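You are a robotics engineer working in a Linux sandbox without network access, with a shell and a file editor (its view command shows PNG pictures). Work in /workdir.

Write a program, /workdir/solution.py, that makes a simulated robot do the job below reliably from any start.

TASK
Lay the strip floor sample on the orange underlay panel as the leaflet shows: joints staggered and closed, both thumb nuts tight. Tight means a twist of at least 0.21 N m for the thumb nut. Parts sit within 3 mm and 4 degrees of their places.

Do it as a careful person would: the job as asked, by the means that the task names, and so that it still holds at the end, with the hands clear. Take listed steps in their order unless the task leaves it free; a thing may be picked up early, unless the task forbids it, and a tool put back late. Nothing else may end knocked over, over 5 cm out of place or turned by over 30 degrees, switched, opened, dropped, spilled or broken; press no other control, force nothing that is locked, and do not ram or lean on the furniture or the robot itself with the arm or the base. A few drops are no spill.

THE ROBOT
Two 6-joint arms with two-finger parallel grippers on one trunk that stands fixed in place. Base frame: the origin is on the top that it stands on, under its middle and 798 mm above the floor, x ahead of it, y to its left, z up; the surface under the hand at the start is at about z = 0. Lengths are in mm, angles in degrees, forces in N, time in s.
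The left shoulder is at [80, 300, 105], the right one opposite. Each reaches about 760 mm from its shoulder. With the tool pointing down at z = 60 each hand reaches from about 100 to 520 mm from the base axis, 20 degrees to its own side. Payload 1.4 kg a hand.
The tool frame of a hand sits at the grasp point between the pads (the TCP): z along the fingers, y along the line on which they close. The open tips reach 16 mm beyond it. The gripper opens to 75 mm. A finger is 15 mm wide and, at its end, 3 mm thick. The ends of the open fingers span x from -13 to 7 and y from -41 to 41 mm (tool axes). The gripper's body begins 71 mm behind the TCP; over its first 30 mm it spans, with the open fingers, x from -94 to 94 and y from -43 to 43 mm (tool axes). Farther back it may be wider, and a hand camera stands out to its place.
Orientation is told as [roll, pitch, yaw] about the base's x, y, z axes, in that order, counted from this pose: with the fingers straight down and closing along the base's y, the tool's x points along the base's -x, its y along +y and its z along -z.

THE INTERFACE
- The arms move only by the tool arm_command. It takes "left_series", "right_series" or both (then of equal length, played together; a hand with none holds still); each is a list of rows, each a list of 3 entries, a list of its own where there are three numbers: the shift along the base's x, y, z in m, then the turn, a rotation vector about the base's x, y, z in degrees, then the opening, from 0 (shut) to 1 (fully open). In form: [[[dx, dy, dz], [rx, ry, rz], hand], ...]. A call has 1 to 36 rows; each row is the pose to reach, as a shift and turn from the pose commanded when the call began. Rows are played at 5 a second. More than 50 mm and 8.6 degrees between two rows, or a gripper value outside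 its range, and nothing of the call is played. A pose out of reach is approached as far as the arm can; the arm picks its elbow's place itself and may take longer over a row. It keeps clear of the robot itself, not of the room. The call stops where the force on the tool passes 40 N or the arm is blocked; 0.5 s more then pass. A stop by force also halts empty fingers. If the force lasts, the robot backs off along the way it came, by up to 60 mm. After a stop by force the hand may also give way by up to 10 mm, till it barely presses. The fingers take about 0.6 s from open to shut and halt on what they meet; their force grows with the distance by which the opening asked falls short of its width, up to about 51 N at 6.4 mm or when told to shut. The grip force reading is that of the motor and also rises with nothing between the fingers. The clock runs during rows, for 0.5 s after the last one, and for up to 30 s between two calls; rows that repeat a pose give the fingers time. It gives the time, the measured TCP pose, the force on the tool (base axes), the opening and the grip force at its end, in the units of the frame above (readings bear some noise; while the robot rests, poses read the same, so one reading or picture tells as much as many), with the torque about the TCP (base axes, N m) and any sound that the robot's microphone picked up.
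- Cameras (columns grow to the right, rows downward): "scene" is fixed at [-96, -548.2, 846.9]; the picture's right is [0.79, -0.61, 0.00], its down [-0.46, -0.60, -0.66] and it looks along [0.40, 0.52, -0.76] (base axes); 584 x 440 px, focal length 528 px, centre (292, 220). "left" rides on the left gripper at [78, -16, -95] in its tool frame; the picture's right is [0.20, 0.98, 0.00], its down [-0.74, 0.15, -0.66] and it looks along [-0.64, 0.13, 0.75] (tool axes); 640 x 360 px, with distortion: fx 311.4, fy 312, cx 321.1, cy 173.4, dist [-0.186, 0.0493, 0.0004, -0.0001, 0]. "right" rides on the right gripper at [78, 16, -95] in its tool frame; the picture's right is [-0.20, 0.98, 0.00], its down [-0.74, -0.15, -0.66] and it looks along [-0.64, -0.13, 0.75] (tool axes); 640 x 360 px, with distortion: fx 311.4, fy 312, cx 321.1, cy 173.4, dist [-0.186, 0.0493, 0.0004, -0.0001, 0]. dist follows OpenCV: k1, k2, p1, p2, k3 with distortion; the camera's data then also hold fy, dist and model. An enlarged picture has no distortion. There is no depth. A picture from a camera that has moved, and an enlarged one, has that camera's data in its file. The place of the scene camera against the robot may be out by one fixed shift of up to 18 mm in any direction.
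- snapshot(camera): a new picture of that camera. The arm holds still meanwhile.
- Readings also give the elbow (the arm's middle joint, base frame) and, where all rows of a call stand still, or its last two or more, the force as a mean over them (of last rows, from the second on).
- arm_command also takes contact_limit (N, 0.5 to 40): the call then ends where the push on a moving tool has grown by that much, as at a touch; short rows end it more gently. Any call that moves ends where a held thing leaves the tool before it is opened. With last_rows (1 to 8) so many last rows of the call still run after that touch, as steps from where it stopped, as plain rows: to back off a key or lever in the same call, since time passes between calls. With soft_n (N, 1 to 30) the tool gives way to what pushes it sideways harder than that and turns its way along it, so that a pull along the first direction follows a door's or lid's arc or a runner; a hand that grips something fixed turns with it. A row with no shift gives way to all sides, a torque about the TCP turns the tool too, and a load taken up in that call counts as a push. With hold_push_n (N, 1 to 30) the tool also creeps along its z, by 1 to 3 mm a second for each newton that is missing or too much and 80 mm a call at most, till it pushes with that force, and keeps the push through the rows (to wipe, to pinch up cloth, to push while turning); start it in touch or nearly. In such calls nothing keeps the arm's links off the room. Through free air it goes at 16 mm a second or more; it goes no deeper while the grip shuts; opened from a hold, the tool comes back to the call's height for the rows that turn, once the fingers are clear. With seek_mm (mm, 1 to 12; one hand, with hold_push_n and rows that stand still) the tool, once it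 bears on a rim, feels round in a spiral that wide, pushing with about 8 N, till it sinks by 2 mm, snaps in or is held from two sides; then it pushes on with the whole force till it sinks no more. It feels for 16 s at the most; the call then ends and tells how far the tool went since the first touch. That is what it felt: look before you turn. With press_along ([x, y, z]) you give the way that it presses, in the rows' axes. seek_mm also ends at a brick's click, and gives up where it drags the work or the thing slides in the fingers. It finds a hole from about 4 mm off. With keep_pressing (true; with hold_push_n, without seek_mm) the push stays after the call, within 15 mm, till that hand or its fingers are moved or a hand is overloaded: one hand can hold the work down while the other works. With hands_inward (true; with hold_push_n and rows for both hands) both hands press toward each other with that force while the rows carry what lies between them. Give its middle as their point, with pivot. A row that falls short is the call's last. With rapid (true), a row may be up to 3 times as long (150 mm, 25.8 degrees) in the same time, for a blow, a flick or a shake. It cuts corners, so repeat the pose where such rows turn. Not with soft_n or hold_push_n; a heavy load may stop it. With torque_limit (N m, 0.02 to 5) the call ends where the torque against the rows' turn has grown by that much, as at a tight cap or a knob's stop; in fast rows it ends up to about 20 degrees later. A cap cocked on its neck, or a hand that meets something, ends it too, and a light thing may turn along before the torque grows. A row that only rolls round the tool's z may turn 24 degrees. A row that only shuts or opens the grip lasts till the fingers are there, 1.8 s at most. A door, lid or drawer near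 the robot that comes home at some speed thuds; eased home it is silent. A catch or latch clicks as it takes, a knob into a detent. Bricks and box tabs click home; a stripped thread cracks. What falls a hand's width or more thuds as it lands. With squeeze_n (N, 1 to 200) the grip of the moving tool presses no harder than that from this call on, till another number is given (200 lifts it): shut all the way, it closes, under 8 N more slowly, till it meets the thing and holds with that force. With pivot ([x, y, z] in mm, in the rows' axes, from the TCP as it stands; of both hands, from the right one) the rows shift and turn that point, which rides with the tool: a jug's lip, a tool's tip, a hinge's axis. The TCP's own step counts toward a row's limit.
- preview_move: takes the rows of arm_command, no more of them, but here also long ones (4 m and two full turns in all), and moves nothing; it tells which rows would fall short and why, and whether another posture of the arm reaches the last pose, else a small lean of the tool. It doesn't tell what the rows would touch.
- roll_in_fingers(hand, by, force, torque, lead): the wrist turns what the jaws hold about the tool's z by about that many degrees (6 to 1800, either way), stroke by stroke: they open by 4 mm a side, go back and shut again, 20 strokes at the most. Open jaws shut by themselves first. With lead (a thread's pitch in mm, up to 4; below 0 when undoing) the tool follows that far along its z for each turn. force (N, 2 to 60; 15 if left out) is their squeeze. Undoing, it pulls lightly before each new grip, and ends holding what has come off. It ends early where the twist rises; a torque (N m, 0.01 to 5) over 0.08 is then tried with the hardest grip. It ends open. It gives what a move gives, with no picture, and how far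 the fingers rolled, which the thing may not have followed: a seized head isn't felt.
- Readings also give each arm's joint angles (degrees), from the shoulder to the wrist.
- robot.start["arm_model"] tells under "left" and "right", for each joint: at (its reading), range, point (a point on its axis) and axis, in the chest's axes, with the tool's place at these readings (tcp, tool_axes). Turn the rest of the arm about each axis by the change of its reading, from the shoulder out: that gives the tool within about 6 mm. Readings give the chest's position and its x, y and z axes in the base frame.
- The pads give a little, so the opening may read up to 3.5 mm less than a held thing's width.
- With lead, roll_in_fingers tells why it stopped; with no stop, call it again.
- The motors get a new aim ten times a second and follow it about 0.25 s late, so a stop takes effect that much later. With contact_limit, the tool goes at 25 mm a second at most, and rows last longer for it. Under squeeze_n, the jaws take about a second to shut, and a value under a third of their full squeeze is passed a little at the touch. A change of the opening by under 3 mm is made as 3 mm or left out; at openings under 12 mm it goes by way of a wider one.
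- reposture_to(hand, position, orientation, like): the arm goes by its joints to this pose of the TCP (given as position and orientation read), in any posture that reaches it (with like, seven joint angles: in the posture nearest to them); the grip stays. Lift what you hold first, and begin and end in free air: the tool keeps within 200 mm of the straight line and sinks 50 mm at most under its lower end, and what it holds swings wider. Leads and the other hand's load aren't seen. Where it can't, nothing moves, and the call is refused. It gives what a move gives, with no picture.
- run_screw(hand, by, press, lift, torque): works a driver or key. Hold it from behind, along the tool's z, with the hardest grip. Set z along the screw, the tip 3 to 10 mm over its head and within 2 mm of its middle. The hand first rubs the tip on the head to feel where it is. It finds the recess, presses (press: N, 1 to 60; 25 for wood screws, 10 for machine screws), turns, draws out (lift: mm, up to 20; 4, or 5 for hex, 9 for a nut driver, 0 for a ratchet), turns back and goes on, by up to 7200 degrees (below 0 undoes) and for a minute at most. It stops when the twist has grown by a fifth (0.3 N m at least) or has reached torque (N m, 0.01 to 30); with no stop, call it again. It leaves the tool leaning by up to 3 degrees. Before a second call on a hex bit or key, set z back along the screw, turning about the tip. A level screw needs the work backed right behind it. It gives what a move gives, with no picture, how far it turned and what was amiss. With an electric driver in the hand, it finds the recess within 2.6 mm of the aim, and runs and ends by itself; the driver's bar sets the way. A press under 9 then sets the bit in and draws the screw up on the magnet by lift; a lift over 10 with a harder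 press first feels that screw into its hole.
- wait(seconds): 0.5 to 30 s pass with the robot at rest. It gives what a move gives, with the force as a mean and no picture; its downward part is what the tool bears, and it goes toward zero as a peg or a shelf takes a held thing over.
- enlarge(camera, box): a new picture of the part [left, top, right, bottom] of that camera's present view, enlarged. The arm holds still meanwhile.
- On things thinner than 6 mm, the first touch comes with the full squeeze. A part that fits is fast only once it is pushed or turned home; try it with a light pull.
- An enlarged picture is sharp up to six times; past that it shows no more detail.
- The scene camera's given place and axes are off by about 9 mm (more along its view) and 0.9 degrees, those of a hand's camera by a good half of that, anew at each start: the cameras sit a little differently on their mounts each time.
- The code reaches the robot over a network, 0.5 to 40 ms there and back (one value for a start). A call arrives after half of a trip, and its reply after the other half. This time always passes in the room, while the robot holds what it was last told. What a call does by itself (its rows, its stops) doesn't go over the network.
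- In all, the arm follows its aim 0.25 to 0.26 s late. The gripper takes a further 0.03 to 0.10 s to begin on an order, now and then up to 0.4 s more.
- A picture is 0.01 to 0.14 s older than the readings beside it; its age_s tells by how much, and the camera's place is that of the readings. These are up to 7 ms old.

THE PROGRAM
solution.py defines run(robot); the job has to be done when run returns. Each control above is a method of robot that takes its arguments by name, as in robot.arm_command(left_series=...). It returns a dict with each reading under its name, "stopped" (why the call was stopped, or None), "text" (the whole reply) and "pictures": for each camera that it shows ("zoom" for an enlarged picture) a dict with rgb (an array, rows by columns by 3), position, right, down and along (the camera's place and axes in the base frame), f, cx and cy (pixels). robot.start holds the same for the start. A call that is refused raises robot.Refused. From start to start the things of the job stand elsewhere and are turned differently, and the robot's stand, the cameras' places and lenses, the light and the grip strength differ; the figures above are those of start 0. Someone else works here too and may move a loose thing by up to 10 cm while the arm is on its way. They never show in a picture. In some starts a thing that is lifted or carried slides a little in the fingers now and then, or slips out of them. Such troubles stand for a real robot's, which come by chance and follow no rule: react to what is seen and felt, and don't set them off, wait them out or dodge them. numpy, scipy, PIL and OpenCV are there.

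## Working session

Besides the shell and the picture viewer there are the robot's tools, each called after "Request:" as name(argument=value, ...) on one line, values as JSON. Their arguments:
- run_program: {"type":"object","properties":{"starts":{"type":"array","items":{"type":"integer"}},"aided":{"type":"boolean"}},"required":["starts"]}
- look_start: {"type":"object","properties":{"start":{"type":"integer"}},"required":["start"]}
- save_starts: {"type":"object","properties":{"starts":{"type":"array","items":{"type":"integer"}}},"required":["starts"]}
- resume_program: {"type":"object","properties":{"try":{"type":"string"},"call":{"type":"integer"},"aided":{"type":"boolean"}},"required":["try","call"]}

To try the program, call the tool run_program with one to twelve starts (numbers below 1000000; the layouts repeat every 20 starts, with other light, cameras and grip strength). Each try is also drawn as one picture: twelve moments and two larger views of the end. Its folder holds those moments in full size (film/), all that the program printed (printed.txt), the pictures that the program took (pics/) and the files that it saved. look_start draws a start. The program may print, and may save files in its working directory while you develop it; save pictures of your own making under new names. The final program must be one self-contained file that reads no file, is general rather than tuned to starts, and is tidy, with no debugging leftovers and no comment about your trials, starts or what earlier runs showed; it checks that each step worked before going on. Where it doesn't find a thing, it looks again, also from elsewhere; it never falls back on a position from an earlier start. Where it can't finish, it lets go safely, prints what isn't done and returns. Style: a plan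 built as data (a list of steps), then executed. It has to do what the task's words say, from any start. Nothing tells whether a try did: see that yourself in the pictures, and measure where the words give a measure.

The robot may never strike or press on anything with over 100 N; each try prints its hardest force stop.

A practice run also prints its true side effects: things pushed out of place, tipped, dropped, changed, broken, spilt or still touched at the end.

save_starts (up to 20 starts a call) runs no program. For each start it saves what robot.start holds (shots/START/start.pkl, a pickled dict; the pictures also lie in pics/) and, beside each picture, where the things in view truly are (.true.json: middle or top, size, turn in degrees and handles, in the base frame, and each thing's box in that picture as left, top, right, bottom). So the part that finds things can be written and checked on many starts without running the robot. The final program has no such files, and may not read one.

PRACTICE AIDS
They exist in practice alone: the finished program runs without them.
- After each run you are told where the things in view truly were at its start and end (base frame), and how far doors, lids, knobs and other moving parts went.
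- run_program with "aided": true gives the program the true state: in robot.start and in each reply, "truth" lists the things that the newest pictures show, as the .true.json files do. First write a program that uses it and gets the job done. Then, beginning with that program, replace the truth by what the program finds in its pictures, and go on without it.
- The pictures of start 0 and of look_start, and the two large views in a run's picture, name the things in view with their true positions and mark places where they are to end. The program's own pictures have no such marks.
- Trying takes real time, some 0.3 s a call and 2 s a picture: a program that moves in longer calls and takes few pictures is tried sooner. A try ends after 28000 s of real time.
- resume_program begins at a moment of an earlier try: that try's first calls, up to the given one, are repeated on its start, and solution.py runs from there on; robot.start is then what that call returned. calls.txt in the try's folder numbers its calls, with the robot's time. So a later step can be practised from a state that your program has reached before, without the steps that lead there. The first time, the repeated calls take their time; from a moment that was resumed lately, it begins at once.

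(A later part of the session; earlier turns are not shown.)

```bash
cd /workdir; cat src/s4*.py
```

```text
# ---------------------------------------------------------------- arms

FULL_OPENING = 75.0
LOWEST_JOINTS = np.array([-148, -88, 22, -88, -88, -118.0])
HIGHEST_JOINTS = np.array([148, 118, 150, 88, 88, 118.0])
FINGERS_DOWN = spin(Y, 180)
# Link masses (kg) and their places, from the upper arm outward.
MASSES = [(1.5, (0, 0, 132)), (1.0, (120, 0, 55)), (0.45, (60, 0, 0)), (0.4, (20, 0, 0)), (0.8, (70, 0, -15))]
# What the readings leave out, as usual values and standard deviations: the joints' offsets, the
# camera's mount, the arm's foot, and the give of the joints in degrees per N m.
USUAL_ERRORS = np.array([0] * 12 + [0, 0, 0, 0, -1, 0] + [0, 0, 0, 0.25, 0.45, 0])
ERROR_SPREAD = np.array([2, 1.2, 1.2, 3, 2.5, 3] + [3.5, 3.5, 5.5, 0.35, 0.35, 0.35] + [4, 4, 4, 0.4, 0.5, 0.3]
                        + [0.01, 0.07, 0.1, 0.15, 0.15, 0.2])
# A dying shake of the joints, which leaves each in the middle of its friction's dead band.
SHAKE = np.outer((-1.0) ** np.arange(9) * np.linspace(1, 0, 9), (0.3, 0.5, -0.7, 0.6, 0.4, 0.4))
# A finger's sections: z, the x of its back edge, and its thickness.
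FINGER = np.array([(-71, -60, 14), (-56, -60, 27), (-22, -38, 12), (-2, -24, 5), (9, -13, 3.6), (16, -5, 3)])
FINGER_FRONT = 7.0


def finger_points(low, high, gap):
    """Points on the faces of the finger on the +y side, with its pad at y = 0."""
    rows = []
    for z in spaced(low, high, gap):
        back, thickness = (np.interp(z, FINGER[:, 0], FINGER[:, column]) for column in (1, 2))
        rows.append(grid(spaced(back, FINGER_FRONT, gap), (0, thickness), [z]))
    return np.concatenate(rows)


def both_fingers(points, opening):
    points = points + (0, opening / 2, 0)
    return np.r_[points, points * (1, -1, 1)]


def joined(postures):
    """Finely spaced joint angles that lead through the postures."""
    pieces = [np.linspace(a, b, int(np.abs(b - a).max() / 1.5) + 2)[1:] for a, b in zip(postures, postures[1:])]
    return np.concatenate([postures[:1]] + pieces)


FINGER_ENDS, FINGER_ROOTS = finger_points(-22, 16, 3.8), finger_points(-71, -28, 11)
GRIPPER_BODY = np.r_[grid(spaced(-94, 94, 13), spaced(-43, 43, 13), [-71]),
                     grid(spaced(-94, 100, 25), (-58, 58), (-101, -125)),
                     grid((-94, 100), spaced(-58, 58, 25), (-101, -125))]
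BALL = unit(grid((-1, 0, 1), (-1, 0, 1), (-1, 0, 1))) * 50


class Arm:
    """One arm: its geometry, the errors of its readings, and the calls that move it."""

    def __init__(self, robot, name):
        self.robot, self.name = robot, name
        self.side = 1 if name == "left" else -1
        self.foot = shift(60, 300 * self.side, 0)
        self.mount = shift(78, -16 * self.side, -95) @ spin(Z, 90 - 11.7 * self.side) @ spin(X, -41.03)
        self.errors, self.calibrated = USUAL_ERRORS, False
        self.drift = np.eye(4)
        self.load, self.grip_width = None, 0.0
        self.opening = FULL_OPENING
        self.take_note(robot.start)
        self.aim, self.command = self.q, self.read_pose(self.q)

    def links(self, q):
        """The frames of the six joints and of the tool, as the readings count them."""
        offsets = [self.foot @ shift(z=105), shift(20), shift(z=264) @ spin(Y, -90), shift(245, 0, 60), shift(74),
                   np.eye(4)]
        frames = [np.eye(4)]
        for offset, axis, angle in zip(offsets, (Z, Y, Y, Y, Z, X), np.moveaxis(q, -1, 0)):
            frames.append(frames[-1] @ offset @ spin(axis, angle))
        return frames[1:] + [frames[-1] @ shift(166.3, 0, -44) @ spin(Y, 90)]

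    def read_pose(self, q):
        return self.links(q)[-1]

    def read_joints(self, pose):
        """The joint angles for a tool pose as it is read; far beyond the limits if out of reach."""
        wrist = apply(pose, (-44, 0, -166.3)) - apply(self.foot, (0, 0, 105))
        azimuth = np.arctan2(wrist[..., Y], wrist[..., X])
        hand = spin(Z, -azimuth / RAD) @ pose @ spin(Y, -90)
        pitch = np.arctan2(-hand[..., 2, 0], hand[..., 0, 0])
        out = np.hypot(wrist[..., X], wrist[..., Y]) - 20 - 74 * np.cos(pitch)
        up = wrist[..., Z] + 74 * np.sin(pitch)
        upper, fore, span = 264, np.hypot(245, 60), np.hypot(out, up)
        cosine = (upper ** 2 + span ** 2 - fore ** 2) / (2 * upper * span)
        shoulder = np.arctan2(out, up) - np.arccos(np.clip(cosine, -1, 1))
        forearm = np.arctan2(60, 245) - np.arctan2(up - upper * np.cos(shoulder), out - upper * np.sin(shoulder))
        q = np.stack([azimuth, shoulder, forearm - shoulder + np.pi / 2, pitch - forearm,
                      np.arcsin(np.clip(hand[..., 1, 0], -1, 1)), np.arctan2(-hand[..., 1, 2], hand[..., 1, 1])], -1)
        return np.where(np.abs(cosine)[..., None] > 1, 999, q / RAD)

    def weights(self, q):
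        """The torques of gravity on the joints, in N m."""
        frames = self.links(q)
        moments = [mass * apply(frame, place) for frame, (mass, place) in zip(frames[1:], MASSES)]
        torques = [np.zeros(np.shape(q)[:-1])]
        for j, axis in enumerate((Y, Y, Y, Z, X)):
            frame = frames[j + 1]
            lever = sum(moments[j:]) - sum(mass for mass, _ in MASSES[j:]) * frame[..., :3, 3]
            torques.append((lever[..., X] * frame[..., Y, axis] - lever[..., Y] * frame[..., X, axis]) * 9.81e-3)
        return np.stack(torques, -1)

    def tool(self, q, errors=None):
        """Where the tool truly is at these readings; drift is what the last close look added."""
        errors = self.errors if errors is None else errors
        true_joints = q + errors[..., :6] + errors[..., 18:] * self.weights(q)
        return self.drift @ self.foot @ twist(errors[..., 12:18]) @ inv(self.foot) @ self.read_pose(true_joints)

    def camera_in_tool(self, errors=None):
        return self.mount @ twist((self.errors if errors is None else errors)[..., 6:12])

    def camera(self, q, errors=None):
        return self.tool(q, errors) @ self.camera_in_tool(errors)

    def joints(self, pose):
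        """The readings at which the tool truly has this pose."""
        foot = self.drift @ self.foot @ twist(self.errors[12:18]) @ inv(self.foot)
        q = self.read_joints(inv(foot) @ pose) - self.errors[:6]
        return q - self.errors[18:] * self.weights(q)

    def leeway(self, q):
        """The least distance of a joint from its limit."""
        true = q + self.errors[:6]
        return np.minimum(np.minimum(q, true + 2) - LOWEST_JOINTS, HIGHEST_JOINTS - np.maximum(q, true - 2)).min(-1)

    def raised(self, q, height):
        """Joint angles that lift the tool by that much, leaning it as little as its reach allows."""
        pose, lean = self.tool(q), np.array([0, 3, 6, 10, 15, 20, 27, 35, -5, -10, -20])
        axis = (np.sin(q[0] * RAD), -np.cos(q[0] * RAD), 0)
        options = self.joints(stepped(pose, np.c_[np.tile((0, 0, height), (len(lean), 1)), lean[:, None] * axis]))
        usable = self.leeway(options) > min(3, self.leeway(q) - 0.5)
        return options[usable.argmax()] if usable.any() else q

    def bones(self, q):
        """The middles of balls that together hold the arm and its hand."""
        frames = self.links(q + self.errors[:6])
        spots = [(1, [(0, 0, 60), (0, 0, 160)]), (2, [(0, 0, 0), (80, 0, 50), (160, 0, 60)]), (3, [(0, 0, 0)]),
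                 (4, [(0, 0, 0)]), (6, [(-44, 0, -110), (10, 0, -105), (60, 0, -105), (-15, 0, -35)])]
        return np.concatenate([apply(frames[link], places) for link, places in spots], -2)

    def limbs(self, q):
        """Points round the arm from its elbow to its hand."""
        points = self.bones(q)[..., 3:8, None, :] + BALL[::2]
        return points.reshape(np.shape(q)[:-1] + (points.shape[-3] * points.shape[-2], 3))

    def hand_hulls(self):
        """The convex pieces of the fingers and of their slide, in the tool's frame."""
        pieces = [finger_points(low, high, 100) for low, high in zip(FINGER[:-1, 0], FINGER[1:, 0])]
        hulls = [half for piece in pieces for half in np.split(both_fingers(piece, self.width), 2)]
        return hulls + [grid((-70, -5), (y, y + 22), (-56, -101)) for y in np.arange(-66, 66, 22)]

    def load_hulls(self):
        if not self.load:
            return []
        low, high = self.load.shape.low, self.load.shape.high
        cuts = spaced(low[X], high[X], 20)
        return [apply(self.load.pose, grid(xs, *zip(low[1:], high[1:]))) for xs in zip(cuts, cuts[1:])]

    def blinds(self, with_load=True):
        """The pieces of the hand and of its load that its own camera sees, in that camera's frame."""
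        return [apply(inv(self.camera_in_tool()), hull) for hull in self.hand_hulls() + with_load * self.load_hulls()]

    # -- calls

    def take_note(self, reply):
        roll, pitch, yaw = reply[self.name + "_orientation"]
        pose = shift(*reply[self.name + "_position"]) @ spin(Z, yaw) @ spin(Y, pitch) @ spin(X, roll) @ FINGERS_DOWN
        self.q = self.read_joints(pose)
        self.width = reply[self.name + "_width"]
        self.reply = reply

    @property
    def pose(self):
        return self.tool(self.q)

    def play(self, joints, openings=None, **options):
        """Sends the arm through rows of joint angles, and tells what stopped it, if anything."""
        openings = np.broadcast_to(self.opening if openings is None else openings, len(joints))
        for first in range(0, len(joints), 36):
            batch = joints[first:first + 36]
            steps = between(self.read_pose(self.aim), self.read_pose(batch))
            rows = [[(step[:3] / 1000).tolist(), step[3:].tolist(), float(opening / FULL_OPENING)]
                    for step, opening in zip(steps, openings[first:])]
            self.take_note(self.robot.arm_command(**{self.name + "_series": rows}, **options))
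            self.aim, self.command = batch[-1], stepped(self.command, steps[-1])
            if self.reply["stopped"]:
                self.aim, self.command = self.q, self.read_pose(self.q)
            dev.motion(self, batch, options)  #dev
            if self.load and self.width < self.grip_width - 6:
                name, self.load = self.load.shape.name, None
                raise Trouble("the %s slipped out of the fingers" % name)
            if self.reply["stopped"]:
                return self.reply["stopped"]
        return None

    def rows(self, path, speed):
        """Rows that go along finely spaced joint angles at a speed in mm/s; fast ones begin and end gently."""
        poses = self.read_pose(path)
        steps = between(poses[:-1], poses[1:])
        seconds = np.max([norm(steps[:, :3]) / speed, norm(steps[:, 3:]) / 40,
                          np.abs(np.diff(path[:, :3], axis=0)).max(1) / 50], 0)
        rows, ramp = np.r_[0, np.cumsum(seconds) * 5], 3 if speed > 100 else 1
        numbers = np.arange(1, int(rows[-1]) + ramp + 1)
        paces = np.minimum(np.minimum(numbers, numbers[::-1]), ramp)
        marks = np.cumsum(paces) / paces.sum() * rows[-1]
        return np.stack([np.interp(marks, rows, column) for column in path.T], -1)

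    def follow(self, *legs, speed=220.0, ending=np.zeros((0, 6))):
        """Goes along paths of joint angles, one after the other, and then through offsets from the end."""
        rows = np.array([self.aim])
        for leg in legs:
            rows = np.r_[rows, self.rows(np.r_[rows[-1:], leg], speed)]
        stopped = self.play(np.r_[rows[1:], rows[-1] + ending])
        if stopped:
            raise Trouble("the %s arm was stopped: %s" % (self.name, stopped))

    def rest(self):
        """Waits till the arm has stopped swaying."""
        for _ in range(6):
            before = self.pose
            self.play(self.aim[None])
            if norm(between(before, self.pose)[:3]) < 0.7:
                break
            dev.say('   sway', self.name, between(before, self.pose)[:3], self.q.round())  #dev

    def line(self, start, goal):
        """The joint angles on the straight way between two true poses."""
        step = between(start, goal)
        shares = np.linspace(0, 1, int(max(norm(step[:3]) / 3, norm(step[3:]) / 2)) + 2)
        path = self.joints(stepped(start, shares[:, None] * step))
        if self.leeway(path).min() < min(-1, self.leeway(self.q) - 1):
            raise Trouble("the way is out of the %s arm's reach" % self.name)
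        return path

    def glide(self, goal, speed=70.0, shake=0.0):
        """Takes the tool straight to a true pose, and returns by how much it misses it."""
        self.follow(self.line(self.pose, goal)[1:], speed=speed, ending=SHAKE * shake if shake else SHAKE[-1:])
        dev.say('   glide', self.name, between(self.pose, goal), self.reply[self.name + '_wrist_force'])  #dev
        return between(self.pose, goal)

    def settle(self, goal, tolerance=0.5, speed=70.0):
        """Glides to a true pose in free air and trims the motors' aim by the miss, which it returns."""
        miss = self.glide(goal, speed, 1)
        for last in (False, False, False, True):
            if norm(miss[:3]) > 6:
                break
            self.aim = (self.aim + self.q) / 2
            if last or norm(miss[:3]) < tolerance:
                break
            self.follow([self.joints(goal)], speed=speed, ending=SHAKE)
            miss = between(self.pose, goal)
            dev.say('   settle', self.name, miss)  #dev
        return miss

    def untrim(self):
        """Makes the aim what the motors were truly told."""
        told = self.read_joints(self.command)
        self.aim = told if np.abs(told - self.aim).max() < 25 else self.aim

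    def lift(self, height):
        self.follow(joined([self.q, self.raised(self.q, height)]), speed=90)

    def jaws(self, opening, **options):
        self.opening = min(opening, FULL_OPENING)
        self.play(np.tile(self.aim, (2, 1)), **options)

    def anchor(self, q):
        """Goes to joint angles by a call that names the pose outright, so that the aim is known."""
        pose = self.read_pose(q)
        angles = Rotation.from_matrix((pose @ inv(FINGERS_DOWN))[:3, :3]).as_euler("xyz", degrees=True)
        self.take_note(self.robot.reposture_to(hand=self.name, position=pose[:3, 3].tolist(),
                                               orientation=angles.tolist()))
        self.aim, self.command = q, pose
```

```bash
cd /workdir; cat src/s5*.py
```

```text
# ---------------------------------------------------------------- the work place

class Ground:
    """The height of whatever stands on the table, in cells of a millimetre."""

    LOW, HIGH = np.array([-150, -850]), np.array([850, 850])
    XS, YS = np.arange(LOW[0], HIGH[0])[:, None], np.arange(LOW[1], HIGH[1])[None]

    def __init__(self, things, bare=False, least=0):
        """Unless the ground is bare, what lies away from the things of the job is taken to be tall."""
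        heights = np.zeros(self.HIGH - self.LOW, np.float32)
        if not bare:
            self.assume(heights, things)
        for thing in things:
            for box in thing.shape.boxes:
                self.draw(heights, apply(thing.pose, box), thing.pose[:3, :3])
        self.maps = {0: np.maximum(heights, least)}

    def assume(self, heights, things):
        known = {thing.shape: thing for thing in things}
        heights[:] = 55
        for thing in things:
            margin = {BOARD: (120, 100, 0), LEAFLET: 0}.get(thing.shape, 45)
            outline = apply(thing.pose, grid(*zip(thing.shape.low - margin, thing.shape.high + margin)))
            cv2.fillConvexPoly(heights, cv2.convexHull(np.array([self.cell(point) for point in outline])), 0)
        if LEAFLET not in known:
            foot = known[BOARD].pose[X, 3] + 205 if BOARD in known else 530
            np.maximum(heights, np.clip((self.XS - foot) * 2.3, 0, 280), out=heights, casting="unsafe")
        heights[np.hypot(self.XS - 60, np.abs(self.YS) - 300) < 40] = 170
        heights[np.hypot(self.XS, self.YS) < 55] = 1000

    def cell(self, point):
        return tuple(int(v) for v in np.round(point[:2] - self.LOW)[::-1])

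    def draw(self, heights, corners, axes):
        low = np.clip(np.floor(corners[:, :2].min(0)).astype(int) - self.LOW, 0, heights.shape)
        high = np.clip(np.ceil(corners[:, :2].max(0)).astype(int) + 1 - self.LOW, 0, heights.shape)
        patch = heights[low[0]:high[0], low[1]:high[1]]
        if not patch.size:
            return
        inside = np.zeros(patch.shape, np.uint8)
        outline = np.round(corners[:, :2] - self.LOW - low)[:, ::-1].astype(np.int32)
        cv2.fillConvexPoly(inside, cv2.convexHull(outline), 1)
        xs, ys = self.XS[low[0]:high[0]], self.YS[:, low[1]:high[1]]
        top = np.full(patch.shape, corners[:, Z].max())
        for normal in np.r_[axes.T, -axes.T]:
            if normal[Z] > 0.2:
                top = np.minimum(top, ((corners @ normal).max() - normal[X] * xs - normal[Y] * ys) / normal[Z])
        np.maximum(patch, top * inside, out=patch)

    def heights(self, points, margin=0):
        """The height of the tallest thing within the margin of each point."""
        if margin not in self.maps:
            square = round(margin * 0.41)
            grown = cv2.dilate(self.maps[0], np.ones((2 * square + 1,) * 2, np.uint8))
            cross = cv2.getStructuringElement(cv2.MORPH_CROSS, (3, 3))
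            self.maps[margin] = cv2.dilate(grown, cross, iterations=margin - square)
        at = np.clip(points[..., :2] - self.LOW + 0.5, 0, self.HIGH - self.LOW - 1).astype(np.int32)
        return self.maps[margin][at[..., 0], at[..., 1]]

    def room(self, points, margin):
        """The least height of a list of points over everything that lies within the margin."""
        return (points[..., Z] - self.heights(points, margin)).min(-1)


class Cell:
    """The robot and what is known about the table before it."""

    HIGH_POSTURE = np.array([-8, 88, 62.0])

    def __init__(self, robot):
        self.robot, self.mishaps = robot, (Trouble, robot.Refused, np.linalg.LinAlgError)
        self.arms = [Arm(robot, "left"), Arm(robot, "right")]
        self.panel = self.board = self.leaflet = None
        self.parts, self.laid, self.disproved = [], [], []
        self.sure, self.setbacks = False, 0
        self.random = np.random.default_rng(0)
        self.chart = None

    def other(self, arm):
        return self.arms[arm is self.arms[0]]

    def fixtures(self):
        return [thing for thing in (self.panel, self.board, self.leaflet) if thing]

    def things(self):
        return self.fixtures() + self.parts + self.laid

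    def all_but(self, part):
        return [thing for thing in self.things() if thing is not part]

    def bare_ground(self):
        """The height map of what loose parts may lie on."""
        return Ground([self.panel, self.board] + self.laid, bare=True)

    def ground(self):
        """The height map as things stand now; while their places are in doubt, all of it is tall."""
        key = self.sure, np.round([thing.pose for thing in self.things()], 1).tobytes()
        if self.chart is None or self.chart[0] != key:
            self.chart = key, Ground(self.things(), least=0 if self.sure else 90)
        return self.chart[1]

    def ground_without(self, part, more=()):
        """The height map with the part lifted off, and with more things."""
        sunk = Thing(part.shape, shift(z=-200) @ part.pose)
        return Ground([sunk if thing is part else thing for thing in self.things()] + list(more))

    def on_panel(self, part):
        return np.abs(apply(inv(self.panel.pose), part.centre)[:2]).max() < 128

    def give_up(self, part, reason):
        """Takes a part off the list of those whose places are known."""
        self.parts.remove(part)
        self.disproved.append(part)
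        raise Trouble(reason % part.shape.name)

    def move_panel(self, pose):
        """Takes note of where the panel is, with all that lies on it."""
        change = levelled(pose, BOARD_TOP) @ inv(self.panel.pose)
        riding = [part for part in self.parts if self.on_panel(part)]
        for thing in [self.panel] + self.laid + riding:
            thing.pose = change @ thing.pose

    # -- moving

    def headroom(self, arm, q, margin=18):
        """How high the arm, its hand and what it holds stay over everything near."""
        points = np.r_[both_fingers(np.r_[FINGER_ENDS[::9], FINGER_ROOTS[::3]], arm.width), GRIPPER_BODY[::2]]
        if arm.load:
            shape = arm.load.shape
            outline = grid(*(spaced(low, high, 20) for low, high in zip(shape.low, shape.high)))
            points = np.r_[points, apply(arm.load.pose, outline)]
        return self.ground().room(np.concatenate([apply(arm.tool(q), points), arm.limbs(q)], -2), margin)

    def gap(self, arm, q, other_q=None):
        """How far the arm keeps from the other one."""
        other = self.other(arm)
        theirs = other.bones(other.q if other_q is None else other_q)
        return norm(arm.bones(q)[..., None, :] - theirs[..., None, :, :]).min((-1, -2)) - 125

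    def ascents(self, arm, q):
        """The ways straight up from a posture that touch nothing, each longer than the one before."""
        steps = [q] + [arm.raised(q, height) for height in (15, 30, 50, 75, 105, 140)]
        least = min(self.headroom(arm, q, 4), 12) - 3
        ways = (joined(steps[:count + 1]) for count in range(len(steps)))
        return list(itertools.takewhile(lambda way: self.headroom(arm, way, 1).min() > least, ways))

    def route(self, arm, start, goal):
        """The legs of a way from start to goal: straight up, across over everything, and down; or None."""
        ascents = [self.ascents(arm, q) for q in (start, goal)]
        high = [np.r_[q[0], self.HIGH_POSTURE, q[4:]] for q in (start, goal)]
        drawn_in = [np.r_[np.clip(q[0], -40, 40), self.HIGH_POSTURE + (-15, 0, 10), 0, q[5]] for q in (start, goal)]
        least_gap = min(0, self.gap(arm, np.array([start, goal])).min() - 3)
        for margin, wanted in ((18, 24), (9, 18), (5, 12)):
            ups, downs = ([way for way in ways if self.headroom(arm, way[-1], margin) > wanted] for ways in ascents)
            pairs = sorted(itertools.product(ups, downs), key=lambda pair: len(pair[0]) ** 2 + len(pair[1]) ** 2)
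            for stops in ([], high[:1], high[1:], high, drawn_in[:1], drawn_in[1:], drawn_in):
                for up, down in pairs[:6] + pairs[6::4]:
                    across = joined([up[-1]] + stops + [down[-1]])
                    if (self.headroom(arm, across, margin).min() > wanted
                            and self.gap(arm, np.r_[up, across, down]).min() > least_gap):
                        return [leg for leg in (up, across, down[::-1]) if len(leg) > 1]
        return None

    def travel(self, arm, goal):
        """Takes the arm through free air to these joint angles, with the other arm out of its way."""
        self.park(self.other(arm))
        legs = self.route(arm, arm.q, goal)
        if legs is None:
            raise Trouble("no free way for the %s arm" % arm.name)
        arm.untrim()
        arm.follow(*legs, ending=np.zeros((2, 6)))
        if norm(between(arm.read_pose(goal), arm.read_pose(arm.q))[:3]) > 30:
            raise Trouble("the %s arm didn't get through" % arm.name)

    def parking(self, arm):
        return np.r_[55 * arm.side, self.HIGH_POSTURE, 0, 0]

    def parked(self, arm):
        return np.abs(arm.q - self.parking(arm))[:4].max() < 5

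    def park(self, arm):
        if not self.parked(arm):
            arm.drift = np.eye(4)
            legs = self.route(arm, arm.q, np.r_[self.parking(arm)[:5], arm.q[5]])
            if legs is None:
                raise Trouble("the %s arm can't get out of the way" % arm.name)
            arm.untrim()
            arm.follow(*legs)

    # -- looking

    def look(self, arm, at_load=False):
        """A picture from the hand's camera, once the arm is at rest."""
        arm.rest()
        view = View(self.robot.snapshot(camera=arm.name)["pictures"][arm.name], arm.camera(arm.q))
        view.arm, view.q = arm, arm.q
        view.cover(arm.blinds(not at_load), 2 if arm.calibrated else 6)
        return view

    def blank_view(self, arm):
        """A view that only serves to tell what the hand's camera would show."""
        view = View(self.robot.start["pictures"][arm.name], np.eye(4))
        view.cover(arm.blinds(), 3)
        cv2.rectangle(view.covered, (0, 0), view.size.tolist(), 1, 28)
        return view

    def postures(self, arm, count):
        """Random safe postures in which the camera looks down on the table."""
        low, high = (-70, -30, 45, 35, -65, -112), (70, 50, 125, 84, 65, 112)
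        q = self.random.uniform(low, high, (count, 6))
        camera = arm.camera(q)
        q = q[(camera[:, Z, Z] < -0.6) & (camera[:, Z, 3] > 200) & (camera[:, X, 3] > 130) & (arm.leeway(q) > 3)]
        room = np.concatenate([self.headroom(arm, some) for some in np.array_split(q, 8)])
        return q[(room > 45) & (self.gap(arm, q, self.parking(self.other(arm))) > 30)]

    def viewpoints(self, arm, points, near, distance, unlike=()):
        """Gives safe postures, best first, not far from a given one, in which the camera shows the points steeply."""
        middle = points.mean(0)
        low, high = (-180, 0, 0.75, -180, -20, -15), (180, 58, 1.7, 180, 2, 15)
        azimuth, slant, away, roll, nod, glance = self.random.uniform(low, high, (9000, 6)).T
        cameras = (shift(*middle) @ spin(Z, azimuth) @ spin(Y, slant) @ shift(z=away * distance) @ FINGERS_DOWN
                   @ spin(Z, roll) @ spin(X, nod) @ spin(Y, glance))
        q = arm.joints(cameras @ inv(arm.camera_in_tool()))
        usable = arm.leeway(q) > 3
        usable[usable] = self.gap(arm, q[usable], self.parking(self.other(arm))) > 10
        q, eyes = q[usable], cameras[usable, :3, 3]
        cost = (12 * (1 - self.prospect(arm, q, points)[0].mean(1)) + (np.log(away[usable]) * 4) ** 2
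                + 8 * np.maximum(0.88 - np.cos(slant[usable] * RAD), 0) + np.abs(q - near).max(1) / 60
                + np.maximum(50 - q[:, 2], 0) / 15)
        for view in unlike:
            cost += 2 * np.maximum(1 - norm(unit(eyes - middle) - unit(view.eye - middle)) / 0.5, 0)
        for first in range(0, len(q), 200):
            some = q[np.argsort(cost)[first:first + 200]]
            yield from some[self.headroom(arm, some) > 25]

    def prospect(self, arm, q, points):
        """Which points the camera would show from each posture, and how far away they would be."""
        view, local = self.blank_view(arm), apply(inv(arm.camera(q)), points)
        return view.shows(view.lens(local)), norm(local)

    def tour(self, arm, postures):
        """Gives a picture from each of the postures that can be got to, the nearest first."""
        pending = list(postures)
        while pending:
            q = pending.pop(int(np.argmin([np.abs(q - arm.q).max() for q in pending])))
            if self.route(arm, arm.q, q) is not None:
                self.travel(arm, q)
                yield self.look(arm)

    def scan(self, arm, spots, count, earlier=()):
        """Takes that many pictures, chosen so that each spot is seen steeply and more than once."""
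        self.park(self.other(arm))
        pool = self.postures(arm, 16000)
        shown, distance = self.prospect(arm, pool, spots)
        height = arm.camera(pool)[:, Z, 3:]
        worth = shown * np.minimum(1, 330 / distance) * (height / distance) ** 2
        total, chosen = np.zeros(len(spots)), []
        for view in earlier:
            distance = norm(spots - view.eye)
            total += view.shows(view.pixels(spots)) * np.minimum(1, 330 / distance) * (view.eye[Z] / distance) ** 2
        for _ in range(count):
            best = int(np.argmax(np.sqrt(total + worth + 0.05).sum(1)))
            total, worth[best] = total + worth[best], 0
            chosen.append(pool[best])
        return list(self.tour(arm, chosen))


def spot_panel(view):
    """The panel as one picture shows it, found by its orange underlay, or None."""
    overhead = Overhead((120, -480), (680, 480), 5)
    colours, shown = overhead.picture(view, BOARD_TOP + UNDERLAY)
    red, green, blue = np.moveaxis(colours, -1, 0)
    orange = np.where(shown, red - green, 0)
    if shown.sum() < 1500:
        return None
    level = 0.72 * np.percentile(orange[shown], 96)
    merit = np.where(shown, np.clip((orange - level) / 15, -1, 1), 0)
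    (mean, x, y, yaw), = overhead.peaks(lambda yaw: overhead.filled(merit, (240, 236), yaw), range(0, 90, 4))
    if mean < 0.3:
        return None
    tries = []
    for quarter in range(4):
        panel = Thing(PANEL, flat(x, y, BOARD_TOP, yaw + 90 * quarter) @ shift(y=11))
        for spread in ((10, 10, 12, 3, 3, 2.5), (3, 3, 5, 1.5, 1.5, 0.7)):
            fit(panel, [view], spread)
        tries.append(panel)
    tries.sort(key=lambda panel: -panel.score)
    dev.say('spot', round(mean, 2), x, y, yaw, [(round(p.score, 2), p.seen) for p in tries])  #dev
    return tries[0] if tries[0].score > max(0.55, tries[1].score + 0.06) else None


Sighting = collections.namedtuple("Sighting", "view pose weight score")


class Calibration:
    """Finds the errors of both arms' readings, and the panel's pose, from pictures of the panel."""

    COUNT = len(ERROR_SPREAD)
    SPREAD = np.r_[ERROR_SPREAD, ERROR_SPREAD, 200, 200, 100]
    USUAL = np.r_[USUAL_ERRORS, USUAL_ERRORS, 0, 0, 0]
    UNMODELLED = np.diag(np.array([0.6, 0.6, 0.5, 0.15, 0.15, 0.1]) ** 2)

    def __init__(self, cell):
        self.cell, self.sightings = cell, []
        self.state, self.covariance = self.USUAL, np.diag(self.SPREAD ** 2)
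        self.first_pose = None

    def panel_pose(self, state):
        return self.first_pose @ flat(state[..., -3], state[..., -2], 0, state[..., -1])

    def expected(self, arm, q, state):
        """The panel's pose in the camera's frame."""
        first = self.COUNT * self.cell.arms.index(arm)
        return inv(arm.camera(q, state[..., first:first + self.COUNT])) @ self.panel_pose(state)

    def slopes(self, arm, q):
        """How the panel, as seen from each posture, would move in its own frame with the unknowns."""
        nudged = self.expected(arm, q[..., None, :], self.state + np.eye(len(self.state)) * 0.01)
        return np.swapaxes(untwist(inv(self.expected(arm, q, self.state))[..., None, :, :] @ nudged), -1, -2) * 100

    def add(self, view, panel):
        if self.first_pose is None:
            self.first_pose = levelled(panel.pose, BOARD_TOP)
        noise = 2 * np.linalg.inv(panel.information + np.eye(6) * 1e-3) + self.UNMODELLED
        new = Sighting(view, inv(view.pose) @ panel.pose, np.linalg.cholesky(np.linalg.inv(noise)).T, panel.score)
        self.sightings = [sighting for sighting in self.sightings if sighting.view is not view] + [new]
        self.solve()

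    def misses(self, state):
        rows = []
        for arm in self.cell.arms:
            own = [(entry.view.q, entry.pose, entry.weight) for entry in self.sightings if entry.view.arm is arm]
            if own:
                q, seen, weight = (np.array(column) for column in zip(*own))
                miss = untwist(inv(self.expected(arm, q, state[..., None, :])) @ seen)
                rows.append((weight @ miss[..., None])[..., 0])
        return np.concatenate(rows, -2)

    def solve(self):
        """Least squares in which a picture counts the less, the worse it agrees with the rest."""
        for number in range(5):
            miss = self.misses(self.state + np.r_[[0 * self.state], np.eye(len(self.state)) * 0.01])
            trust = 1 / np.sqrt(1 + (miss[0] ** 2).sum(-1, keepdims=True) / 25) if number > 1 else 1
            miss = (miss * trust).reshape(len(miss), -1)
            slope = (miss[1:] - miss[0]).T * 100
            self.covariance = np.linalg.inv(slope.T @ slope + np.diag(self.SPREAD ** -2.0))
            self.state = self.state - self.covariance @ (slope.T @ miss[0] + (self.state - self.USUAL) / self.SPREAD ** 2)
        for number, arm in enumerate(self.cell.arms):
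            arm.errors = self.state[number * self.COUNT:(number + 1) * self.COUNT]
        self.cell.panel = Thing(PANEL, self.panel_pose(self.state))

    def knows(self, arm):
        return sum(sighting.view.arm is arm for sighting in self.sightings)

    def learn(self, view):
        """Looks for the panel where it should be in the view, and learns from where it is."""
        view.pose = view.arm.camera(view.q)
        slope = self.slopes(view.arm, view.q)
        spread = 1.5 * slope @ self.covariance @ slope.T + 4 * self.UNMODELLED
        panel = fit(Thing(PANEL, self.cell.panel.pose), [view], spread, effort=1.5)
        if panel.seen > 110 and panel.score > 0.4:
            fit(panel, [view], (3, 3, 4, 0.9, 0.9, 0.6))
        dev.say('learn', view.arm.name, round(panel.score, 2), panel.seen, untwist(inv(self.cell.panel.pose) @ panel.pose))  #dev
        if panel.seen > 110 and panel.score > 0.62:
            self.add(view, panel)

    def weed(self):
        """Forgets the pictures that disagree with the rest."""
        self.sightings.sort(key=lambda sighting: self.cell.arms.index(sighting.view.arm))
        misses = (self.misses(self.state) ** 2).sum(-1)
        if misses.max() > 40 and len(misses) > 1:
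            del self.sightings[int(misses.argmax())]
            self.solve()
            self.weed()

    def start(self, views):
        """Finds the panel in some of one arm's views, beginning with the view that most others bear out."""
        for view in views:
            view.pose = view.arm.camera(view.q)
        found = [(spot_panel(view), view, view.pose) for view in views]
        found = sorted((entry for entry in found if entry[0]), key=lambda entry: -entry[0].score)
        if self.sightings:
            found = [entry for entry in found if abs(untwist(inv(self.cell.panel.pose) @ entry[0].pose)[5]) < 25]
        before, outcomes = (self.sightings, self.state, self.first_pose), []
        for panel, first, pose in found[:3]:
            self.sightings, self.state, self.first_pose = before
            first.pose = pose
            self.add(first, panel)
            for view in sorted(views, key=lambda view: norm(view.q - first.q))[1:]:
                self.learn(view)
            self.weed()
            merit = sum(sighting.score - 0.6 for sighting in self.sightings)
            outcomes.append((merit, self.sightings, self.state, self.first_pose))
        if outcomes:
            _, self.sightings, self.state, self.first_pose = max(outcomes, key=lambda outcome: outcome[0])
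            self.solve()
        return bool(outcomes)

    def refine(self, arm, count):
        """Takes pictures of the panel from the postures that tell most, and returns them."""
        cell, views = self.cell, []
        pool = cell.postures(arm, 16000)
        rim = grid((-125, 0, 125), (-125, 0, 120), [UNDERLAY])
        shown, distance = cell.prospect(arm, pool, apply(cell.panel.pose, rim))
        pool = pool[(shown.sum(1) >= 6) & (distance[:, 4] < 430)][:250]
        slopes, covariance, chosen = self.slopes(arm, pool), self.covariance, []
        for _ in range(min(count, len(pool))):
            totals = slopes @ covariance @ np.swapaxes(slopes, 1, 2) + 2 * self.UNMODELLED
            best = int(np.argmax(np.linalg.slogdet(totals)[1]))
            gain = covariance @ slopes[best].T
            covariance = covariance - gain @ np.linalg.solve(totals[best], gain.T)
            chosen.append(pool[best])
        for view in cell.tour(arm, chosen):
            self.learn(view)
            self.weed()
            views.append(view)
        return views


def calibrate(cell):
    """Finds the panel and calibrates both arms on it; returns the pictures taken on the way."""
    cell.panel = None
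    for arm in cell.arms:
        arm.errors, arm.calibrated = USUAL_ERRORS, False
        arm.follow(joined([arm.q, np.r_[arm.q[0], cell.HIGH_POSTURE, arm.q[4:]]]))
        arm.anchor(cell.parking(arm))
    calibration, views = Calibration(cell), []
    for arm in cell.arms:
        spots = grid(spaced(130, 680, 50), spaced(-150, 620, 50) * arm.side, [15])
        own = cell.scan(arm, spots, 6)
        views += own
        for _ in range(3):
            if calibration.start(own):
                break
            own = cell.scan(arm, grid(spaced(200, 560, 40), spaced(-300, 300, 40), [15]), 3)
            views += own
        else:
            raise Trouble("the %s camera doesn't find the panel" % arm.name)
        for count in (6, 3, 3):
            if count == 6 or calibration.knows(arm) < 7:
                views += calibration.refine(arm, count)
        if calibration.knows(arm) < 5:
            raise Trouble("the %s arm could not be calibrated" % arm.name)
        arm.calibrated = True
        cell.park(arm)
    for view in views:
        view.cover(view.arm.blinds(), 2)
        calibration.learn(view)
    calibration.weed()
    for view in views:
        view.pose = view.arm.camera(view.q)
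    dev.say('misses', (calibration.misses(calibration.state) ** 2).sum(-1), calibration.state)  #dev
    return views
```

```bash
cd /workdir; cat src/s6*.py
```

```text
# ---------------------------------------------------------------- finding things

STOCK = {SKIRTING: 1, LONG: 4, THRESHOLD: 1, SHORT: 4, NUT: 2}
# The rectangle that each part shows from above, and the ways in which it may lie on a footprint.
OUTLINES = {SKIRTING: (240, 34), THRESHOLD: (240, 47), LONG: (145, 46), SHORT: (95, 46), NUT: (22, 22)}
WAYS = {SKIRTING: [((240, 22), np.eye(4)), ((240, 50), shift(0, -25, 11) @ spin(X, -90)),
                   ((240, 38), shift(0, 22, 11) @ spin(X, 90))],
        THRESHOLD: [((240, 44), shift(y=2))], LONG: [((145, 45), shift(y=-2))], SHORT: [((95, 45), shift(y=-2))]}


def blueness(red, green, blue):
    return (blue - red) / (red + green + blue)


def find_board(cell, views):
    """The blue board under the panel."""
    middle = cell.panel.centre
    overhead = Overhead(middle - (420, 620, 0), middle + (420, 620, 0), 8)
    hue = overhead.blend(views, BOARD_TOP, blueness)
    wood, blue = np.nanpercentile(hue, (35, 93))
    merit = np.nan_to_num(np.clip(((hue - wood) / (blue - wood) - 0.75) * 5, -0.4, 1))
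    merit[overhead.under(cell.panel, 0)] = 1
    (_, x, y, yaw), = overhead.peaks(lambda yaw: overhead.filled(merit, (760, 380), yaw), range(-180, 0, 2))
    board = Thing(BOARD, flat(x, y, 0, yaw))
    fit(board, best_views(board, views, 12), (10, 10, 0.5, 0.05, 0.05, 1.5), [cell.panel])
    dev.say('board', round(board.score, 2), board.pose[:3, 3], yaw_of(board.pose))  #dev
    board.pose = levelled(board.pose, 0)
    return board if board.score > 0.45 else None


def find_leaflet(cell, views):
    """The leaflet that leans behind the board."""
    tries = []
    for along, yaw in itertools.product((-70, -25, 25, 70), (-5, 5)):
        leaflet = Thing(LEAFLET, cell.board.pose @ flat(along, 253, 0, yaw) @ spin(X, LEAFLET_SLOPE))
        seeing = best_views(leaflet, views, 7)
        for across, turn in ((18, 3.5), (4, 1)):
            fit(leaflet, seeing, level_spread(leaflet.pose, across, 1, 0.5, turn), [cell.panel], 0.6)
        tries.append(leaflet)
    leaflet = max(tries, key=lambda leaflet: leaflet.score)
    dev.say('leaflet', np.array([t.score for t in tries]), leaflet.pose[:3, 3], yaw_of(leaflet.pose))  #dev
    return leaflet if leaflet.score > 0.55 else None


def resting_poses(ground, size, x, y, yaw):
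    """The poses in which a flat bottom of that size may rest on the ground about there."""
    spots = grid(spaced(2 - size[0] / 2, size[0] / 2 - 2, 4), spaced(2 - size[1] / 2, size[1] / 2 - 2, 4), [0])
    heights = np.round(ground.heights(apply(flat(x, y, 0, yaw), spots)))
    if np.ptp(heights) < 2:
        return [flat(x, y, heights.max(), yaw)]
    poses = []
    for u, v in ((0, 0), (5, 0), (-5, 0), (0, 5), (0, -5)):
        plane = linprog((u, v, 1), -np.c_[spots[:, :2], np.ones(len(spots))], -heights, bounds=(None, None)).x
        pose = flat(x, y, plane[2], yaw) @ twist(np.r_[0, 0, 0, np.arctan([plane[1], -plane[0]]) / RAD, 0])
        if tilt_of(pose) < 30 and all(norm(untwist(inv(pose) @ other)[3:]) > 3.5 for other in poses):
            poses.append(pose)
    return poses or [flat(x, y, heights.max(), yaw)]


def nut_poses(ground, x, y):
    """The poses in which a nut may rest about there: upright, on a stud, or leaning on a step."""
    ring = apply(spin(Z, np.arange(0, 360, 15)), (17, 0, 0))
    heights = ground.heights(ring + (x, y, 0))
    on_stud = spaced(heights.max(), ground.heights(np.array([x, y]), 4), 3)
    poses = [flat(x, y, z, 0) for z in np.unique(np.round([heights.min(), *on_stud]))]
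    if np.ptp(heights) > 2:
        uphill = (ring * (heights - heights.mean())[:, None]).sum(0)
        for lean, rise in ((13, 9), (28, 11), (46, 12)):
            pose = flat(x, y, heights.min() + rise, np.arctan2(uphill[Y], uphill[X]) / RAD)
            poses.append(pose @ spin(Y, -lean) @ shift(z=-NUT_HEIGHT / 2))
    return poses


def quality(thing):
    """A score that is low unless much of a nut shows, or both ends of a long part match as well."""
    if thing.shape is NUT:
        return thing.score * min(thing.seen / 60, 1)
    return min(thing.score, (thing.score + min(thing.ends)) / 2 + 0.05)


def ranked_fits(shape, poses, views, others):
    """The matches that the shape makes when it starts from each of these poses, the best first."""
    tries = [Thing(shape, pose) for pose in poses]
    views = best_views(tries[0], views, 6)
    for thing in tries:
        tilt = 5 if shape is NUT else 0.4 + 2 * (np.abs(thing.pose[Z, :3]).max() < 0.9995)
        spread = level_spread(thing.pose, {NUT: 3, SKIRTING: 3.5}.get(shape, 2.2), 1, tilt, 2)
        spread[X, X] += (shape.radius / 30) ** 2
        fit(thing, views, spread, others, 0.25)
    return sorted(tries, key=quality, reverse=True)


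def other_poses(ground, thing):
    """All the poses in which the part might lie where it is thought to be."""
    return lying_poses(ground, thing.shape, *thing.centre[:2], yaw_of(thing.pose))


def inner_points(thing):
    return apply(thing.pose, grid(*(spaced(low + 5, high - 5, 9) for low, high in zip(thing.shape.low, thing.shape.high))))


def overlap(thing, other):
    """Whether two things claim the same space."""
    for a, b in ((thing, other), (other, thing)):
        local = apply(inv(b.pose), inner_points(a))
        if ((local > b.shape.low) & (local < b.shape.high)).all(1).any():
            return True
    return False


def lying_poses(ground, shape, x, y, yaw):
    """The poses in which a part may lie about there, with its length along that yaw."""
    if shape is NUT:
        return nut_poses(ground, x, y)
    return [pose @ spin(Z, turn) @ way for size, way in WAYS[shape]
            for pose in resting_poses(ground, size, x, y, yaw) for turn in (0, 180)]


class Search:
    """Looks for parts in the views, between two corners of the table."""

    def __init__(self, cell, views, low, high, on_panel):
        self.cell, self.views, self.overhead = cell, views, Overhead(low, high, 2)
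        self.ground = cell.bare_ground()
        self.floors = np.array([6] + on_panel * [BOARD_TOP + UNDERLAY, BOARD_TOP + UNDERLAY + STRIP_HEIGHT])
        points = self.overhead.points(0)
        self.floor = np.abs(self.ground.heights(points)[..., None] - self.floors).argmin(-1)
        self.edges = self.overhead.edges(views, np.r_[20, 23, 27, 31, self.floors[1:] + 18])
        self.allowed = on_panel | ~self.overhead.under(cell.panel, 10)
        if cell.leaflet:
            local = apply(inv(levelled(cell.leaflet.pose, 0)), points)
            self.allowed &= (local[..., Y] < -5) | (np.abs(local[..., X]) > 205 + local[..., Y] / 3)
        self.found = []

    def map(self, rise, feature):
        values = np.choose(self.floor, [self.overhead.blend(self.views, z + rise, feature) for z in self.floors])
        return np.where(self.allowed, values, np.nan)

    def rating(self, shape):
        """What rates the places of a part: the skirting's lack of colour, a nut's yellow, else an outline."""
        overhead, size = self.overhead, OUTLINES[shape]
        if shape is SKIRTING:
            board = overhead.blend(self.views, BOARD_TOP, blueness)[overhead.under(self.cell.board, 0)]
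            grey = np.nanpercentile(board, 75) - 0.1
            white = self.map(24, lambda red, green, blue: green * np.clip(np.maximum(
                1.4 - np.abs(blueness(red, green, blue) - grey) / 0.06, (blue - 215) / 20), 0, 1))
            return lambda yaw: overhead.stands_out(white, size, yaw, 10)
        if shape is NUT:
            yellow = self.map(11, lambda red, green, blue: np.clip(green - 0.3 * red - 0.7 * blue, 10, 45))
            return lambda yaw: overhead.stands_out(yellow, size, yaw, 4)
        return lambda yaw: overhead.outlined(self.edges, size, yaw)

    def candidates(self, shape, count):
        """The shape fitted at the best rated places, down to a share of the merit of the best that matches."""
        yaws, others = [0] if shape is NUT else range(0, 180, 3), self.cell.things() + self.found
        number, apart, share = {NUT: (3 + 2 * count, 30, 0.15), SKIRTING: (10, 70, 0.8)}.get(
            shape, (3 + 2 * count, 30, 0.55))
        least = 0
        for merit, x, y, yaw in self.overhead.peaks(self.rating(shape), yaws, number, self.allowed, (apart, 22)):
            if merit > least:
                spots = grid([0], (-9, 0, 9) if shape in (SKIRTING, THRESHOLD) else [0], [0])
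                poses = [pose for spot in apply(flat(x, y, 0, yaw), spots)
                         for pose in lying_poses(self.ground, shape, *spot[:2], yaw)]
                thing = ranked_fits(shape, poses, self.views, others)[0]
                if thing.score > 0.42 and quality(thing) < 0.7:
                    again = ranked_fits(shape, other_poses(self.ground, thing), self.views, others)[0]
                    thing = max(thing, again, key=quality)
                least = max(least, merit * share * (self.credit(thing) > 0.6))
                thing.merit = merit  #dev
                dev.G.setdefault('cand', []).append(thing)  #dev
                yield thing

    def take(self, thing):
        self.found.append(thing)
        local = apply(inv(thing.pose), self.overhead.points(thing.centre[Z])) - thing.shape.centre
        beyond = (np.abs(local) - (thing.shape.high - thing.shape.centre)).max(-1)
        self.allowed &= beyond > 0
        self.edges[beyond < 4] = 0

    def credit(self, thing):
        """The quality of a match; less where a close look has found nothing, and none inside the ground."""
        points = inner_points(thing)
        if (points[:, Z] + 5 < self.ground.heights(points)).mean() > 0.3:
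            return 0
        return quality(thing) - 0.12 * any(overlap(thing, other) for other in self.cell.disproved[-3:])

    def find(self, wanted, doubtful):
        """The parts that show well enough, at most so many of each shape as are wanted."""
        for shape in (shape for shape in STOCK if wanted.get(shape)):
            things = list(self.candidates(shape, wanted[shape])) + [thing for thing in doubtful if thing.shape is shape]
            for thing in sorted(things, key=self.credit, reverse=True):
                if (self.credit(thing) > 0.54 and sum(other.shape is shape for other in self.found) < wanted[shape]
                        and not any(overlap(thing, other) for other in self.cell.parts + self.found)):
                    self.take(thing)
        return self.found


def sight_panel(cell, views, pose, spread, others=()):
    """The panel fitted from a pose, with what is laid on it standing in the way."""
    laid = [Thing(thing.shape, pose @ inv(cell.panel.pose) @ thing.pose) for thing in cell.laid]
    return fit(Thing(PANEL, pose), views, spread, laid + cell.parts + list(others))


def refind_panel(cell, views):
    """Looks for the panel where it was, then round about; tells whether it was found."""
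    views, spread = best_views(cell.panel, views, 6), (3, 3, 0.5, 0.1, 0.1, 1)
    panel = sight_panel(cell, views, cell.panel.pose, spread)
    if panel.score < 0.62:
        middle, yaw = cell.panel.centre, yaw_of(cell.panel.pose)
        overhead = Overhead(middle - 330, middle + 330, 3)
        edges = overhead.edges(views, BOARD_TOP + np.array([0, UNDERLAY, RAIL_TOP, WALL_TOP]))
        near = np.hypot(overhead.xs - middle[X], overhead.ys - middle[Y]) < 150
        peaks = overhead.peaks(lambda turn: overhead.outlined(edges, (262, 255), turn),
                               yaw + np.arange(-45, 45, 1.5), 8, near, (12, 12))
        tries = [sight_panel(cell, views, flat(x, y, BOARD_TOP, turn + quarter), (5, 5, 0.5, 0.1, 0.1, 1.5))
                 for _, x, y, turn in peaks for quarter in (0, -90, 90)]
        panel = sight_panel(cell, views, max(tries + [panel], key=lambda panel: panel.score).pose, spread)
    dev.note('refind', cell, panel, views, untwist(inv(cell.panel.pose) @ panel.pose))  #dev
    if panel.score > 0.55:
        cell.move_panel(panel.pose)
    return panel.score > 0.55


def missing_parts(cell):
    known = collections.Counter(thing.shape for thing in cell.parts + cell.laid + [arm.load for arm in cell.arms] if thing)
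    return {shape: count - known[shape] for shape, count in STOCK.items() if count > known[shape]}


def take_stock(cell, views=()):
    """Finds where the panel and all loose parts are now, looking again while something is missing."""
    cell.sure, views, fresh = False, list(views), not views
    for arm in cell.arms:
        arm.drift = np.eye(4)
    middle = cell.board.centre
    low, high = np.array([0, middle[Y] - 600, 0]), middle + (370, 600, 0)
    for attempt in range(4):
        for arm in cell.arms:
            nearest = 60 if attempt else 140
            spots = grid(spaced(nearest, middle[X] + 270, 40), spaced(-60, 500, 40) * arm.side + middle[Y], [15])
            views += cell.scan(arm, spots, 5 if fresh and not attempt else 2, views)
        if not refind_panel(cell, views):
            continue
        known = [ranked_fits(part.shape, [part.pose], views, cell.all_but(part))[0] for part in cell.parts]
        cell.parts = [part for part in known if quality(part) > 0.66]
        if missing_parts(cell):
            search = Search(cell, views, low, high, fresh or attempt > 0)
            cell.parts += search.find(missing_parts(cell), [part for part in known if part not in cell.parts])
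        dev.say('stock', [(p.shape.name[:3], *p.centre.round().tolist(), round(yaw_of(p.pose)), round(quality(p), 2)) for p in cell.parts])  #dev
        if not missing_parts(cell):
            break
    else:
        if not refind_panel(cell, views):
            raise Trouble("the panel is not to be found")
    cell.sure = True


def survey(cell):
    """Calibrates the arms and finds everything on the table."""
    for last in (False, False, True):
        try:
            views = calibrate(cell)
            break
        except cell.mishaps as trouble:
            if last:
                raise
            print("Calibrating anew: %s" % trouble)
    for _ in range(3):
        cell.board = find_board(cell, views)
        if cell.board:
            cell.leaflet = find_leaflet(cell, views)
            return take_stock(cell, views)
        for arm in cell.arms:
            views += cell.scan(arm, grid(spaced(130, 680, 50), spaced(-150, 620, 50) * arm.side, [15]), 3, views)
    raise Trouble("the work board is not to be found")
```

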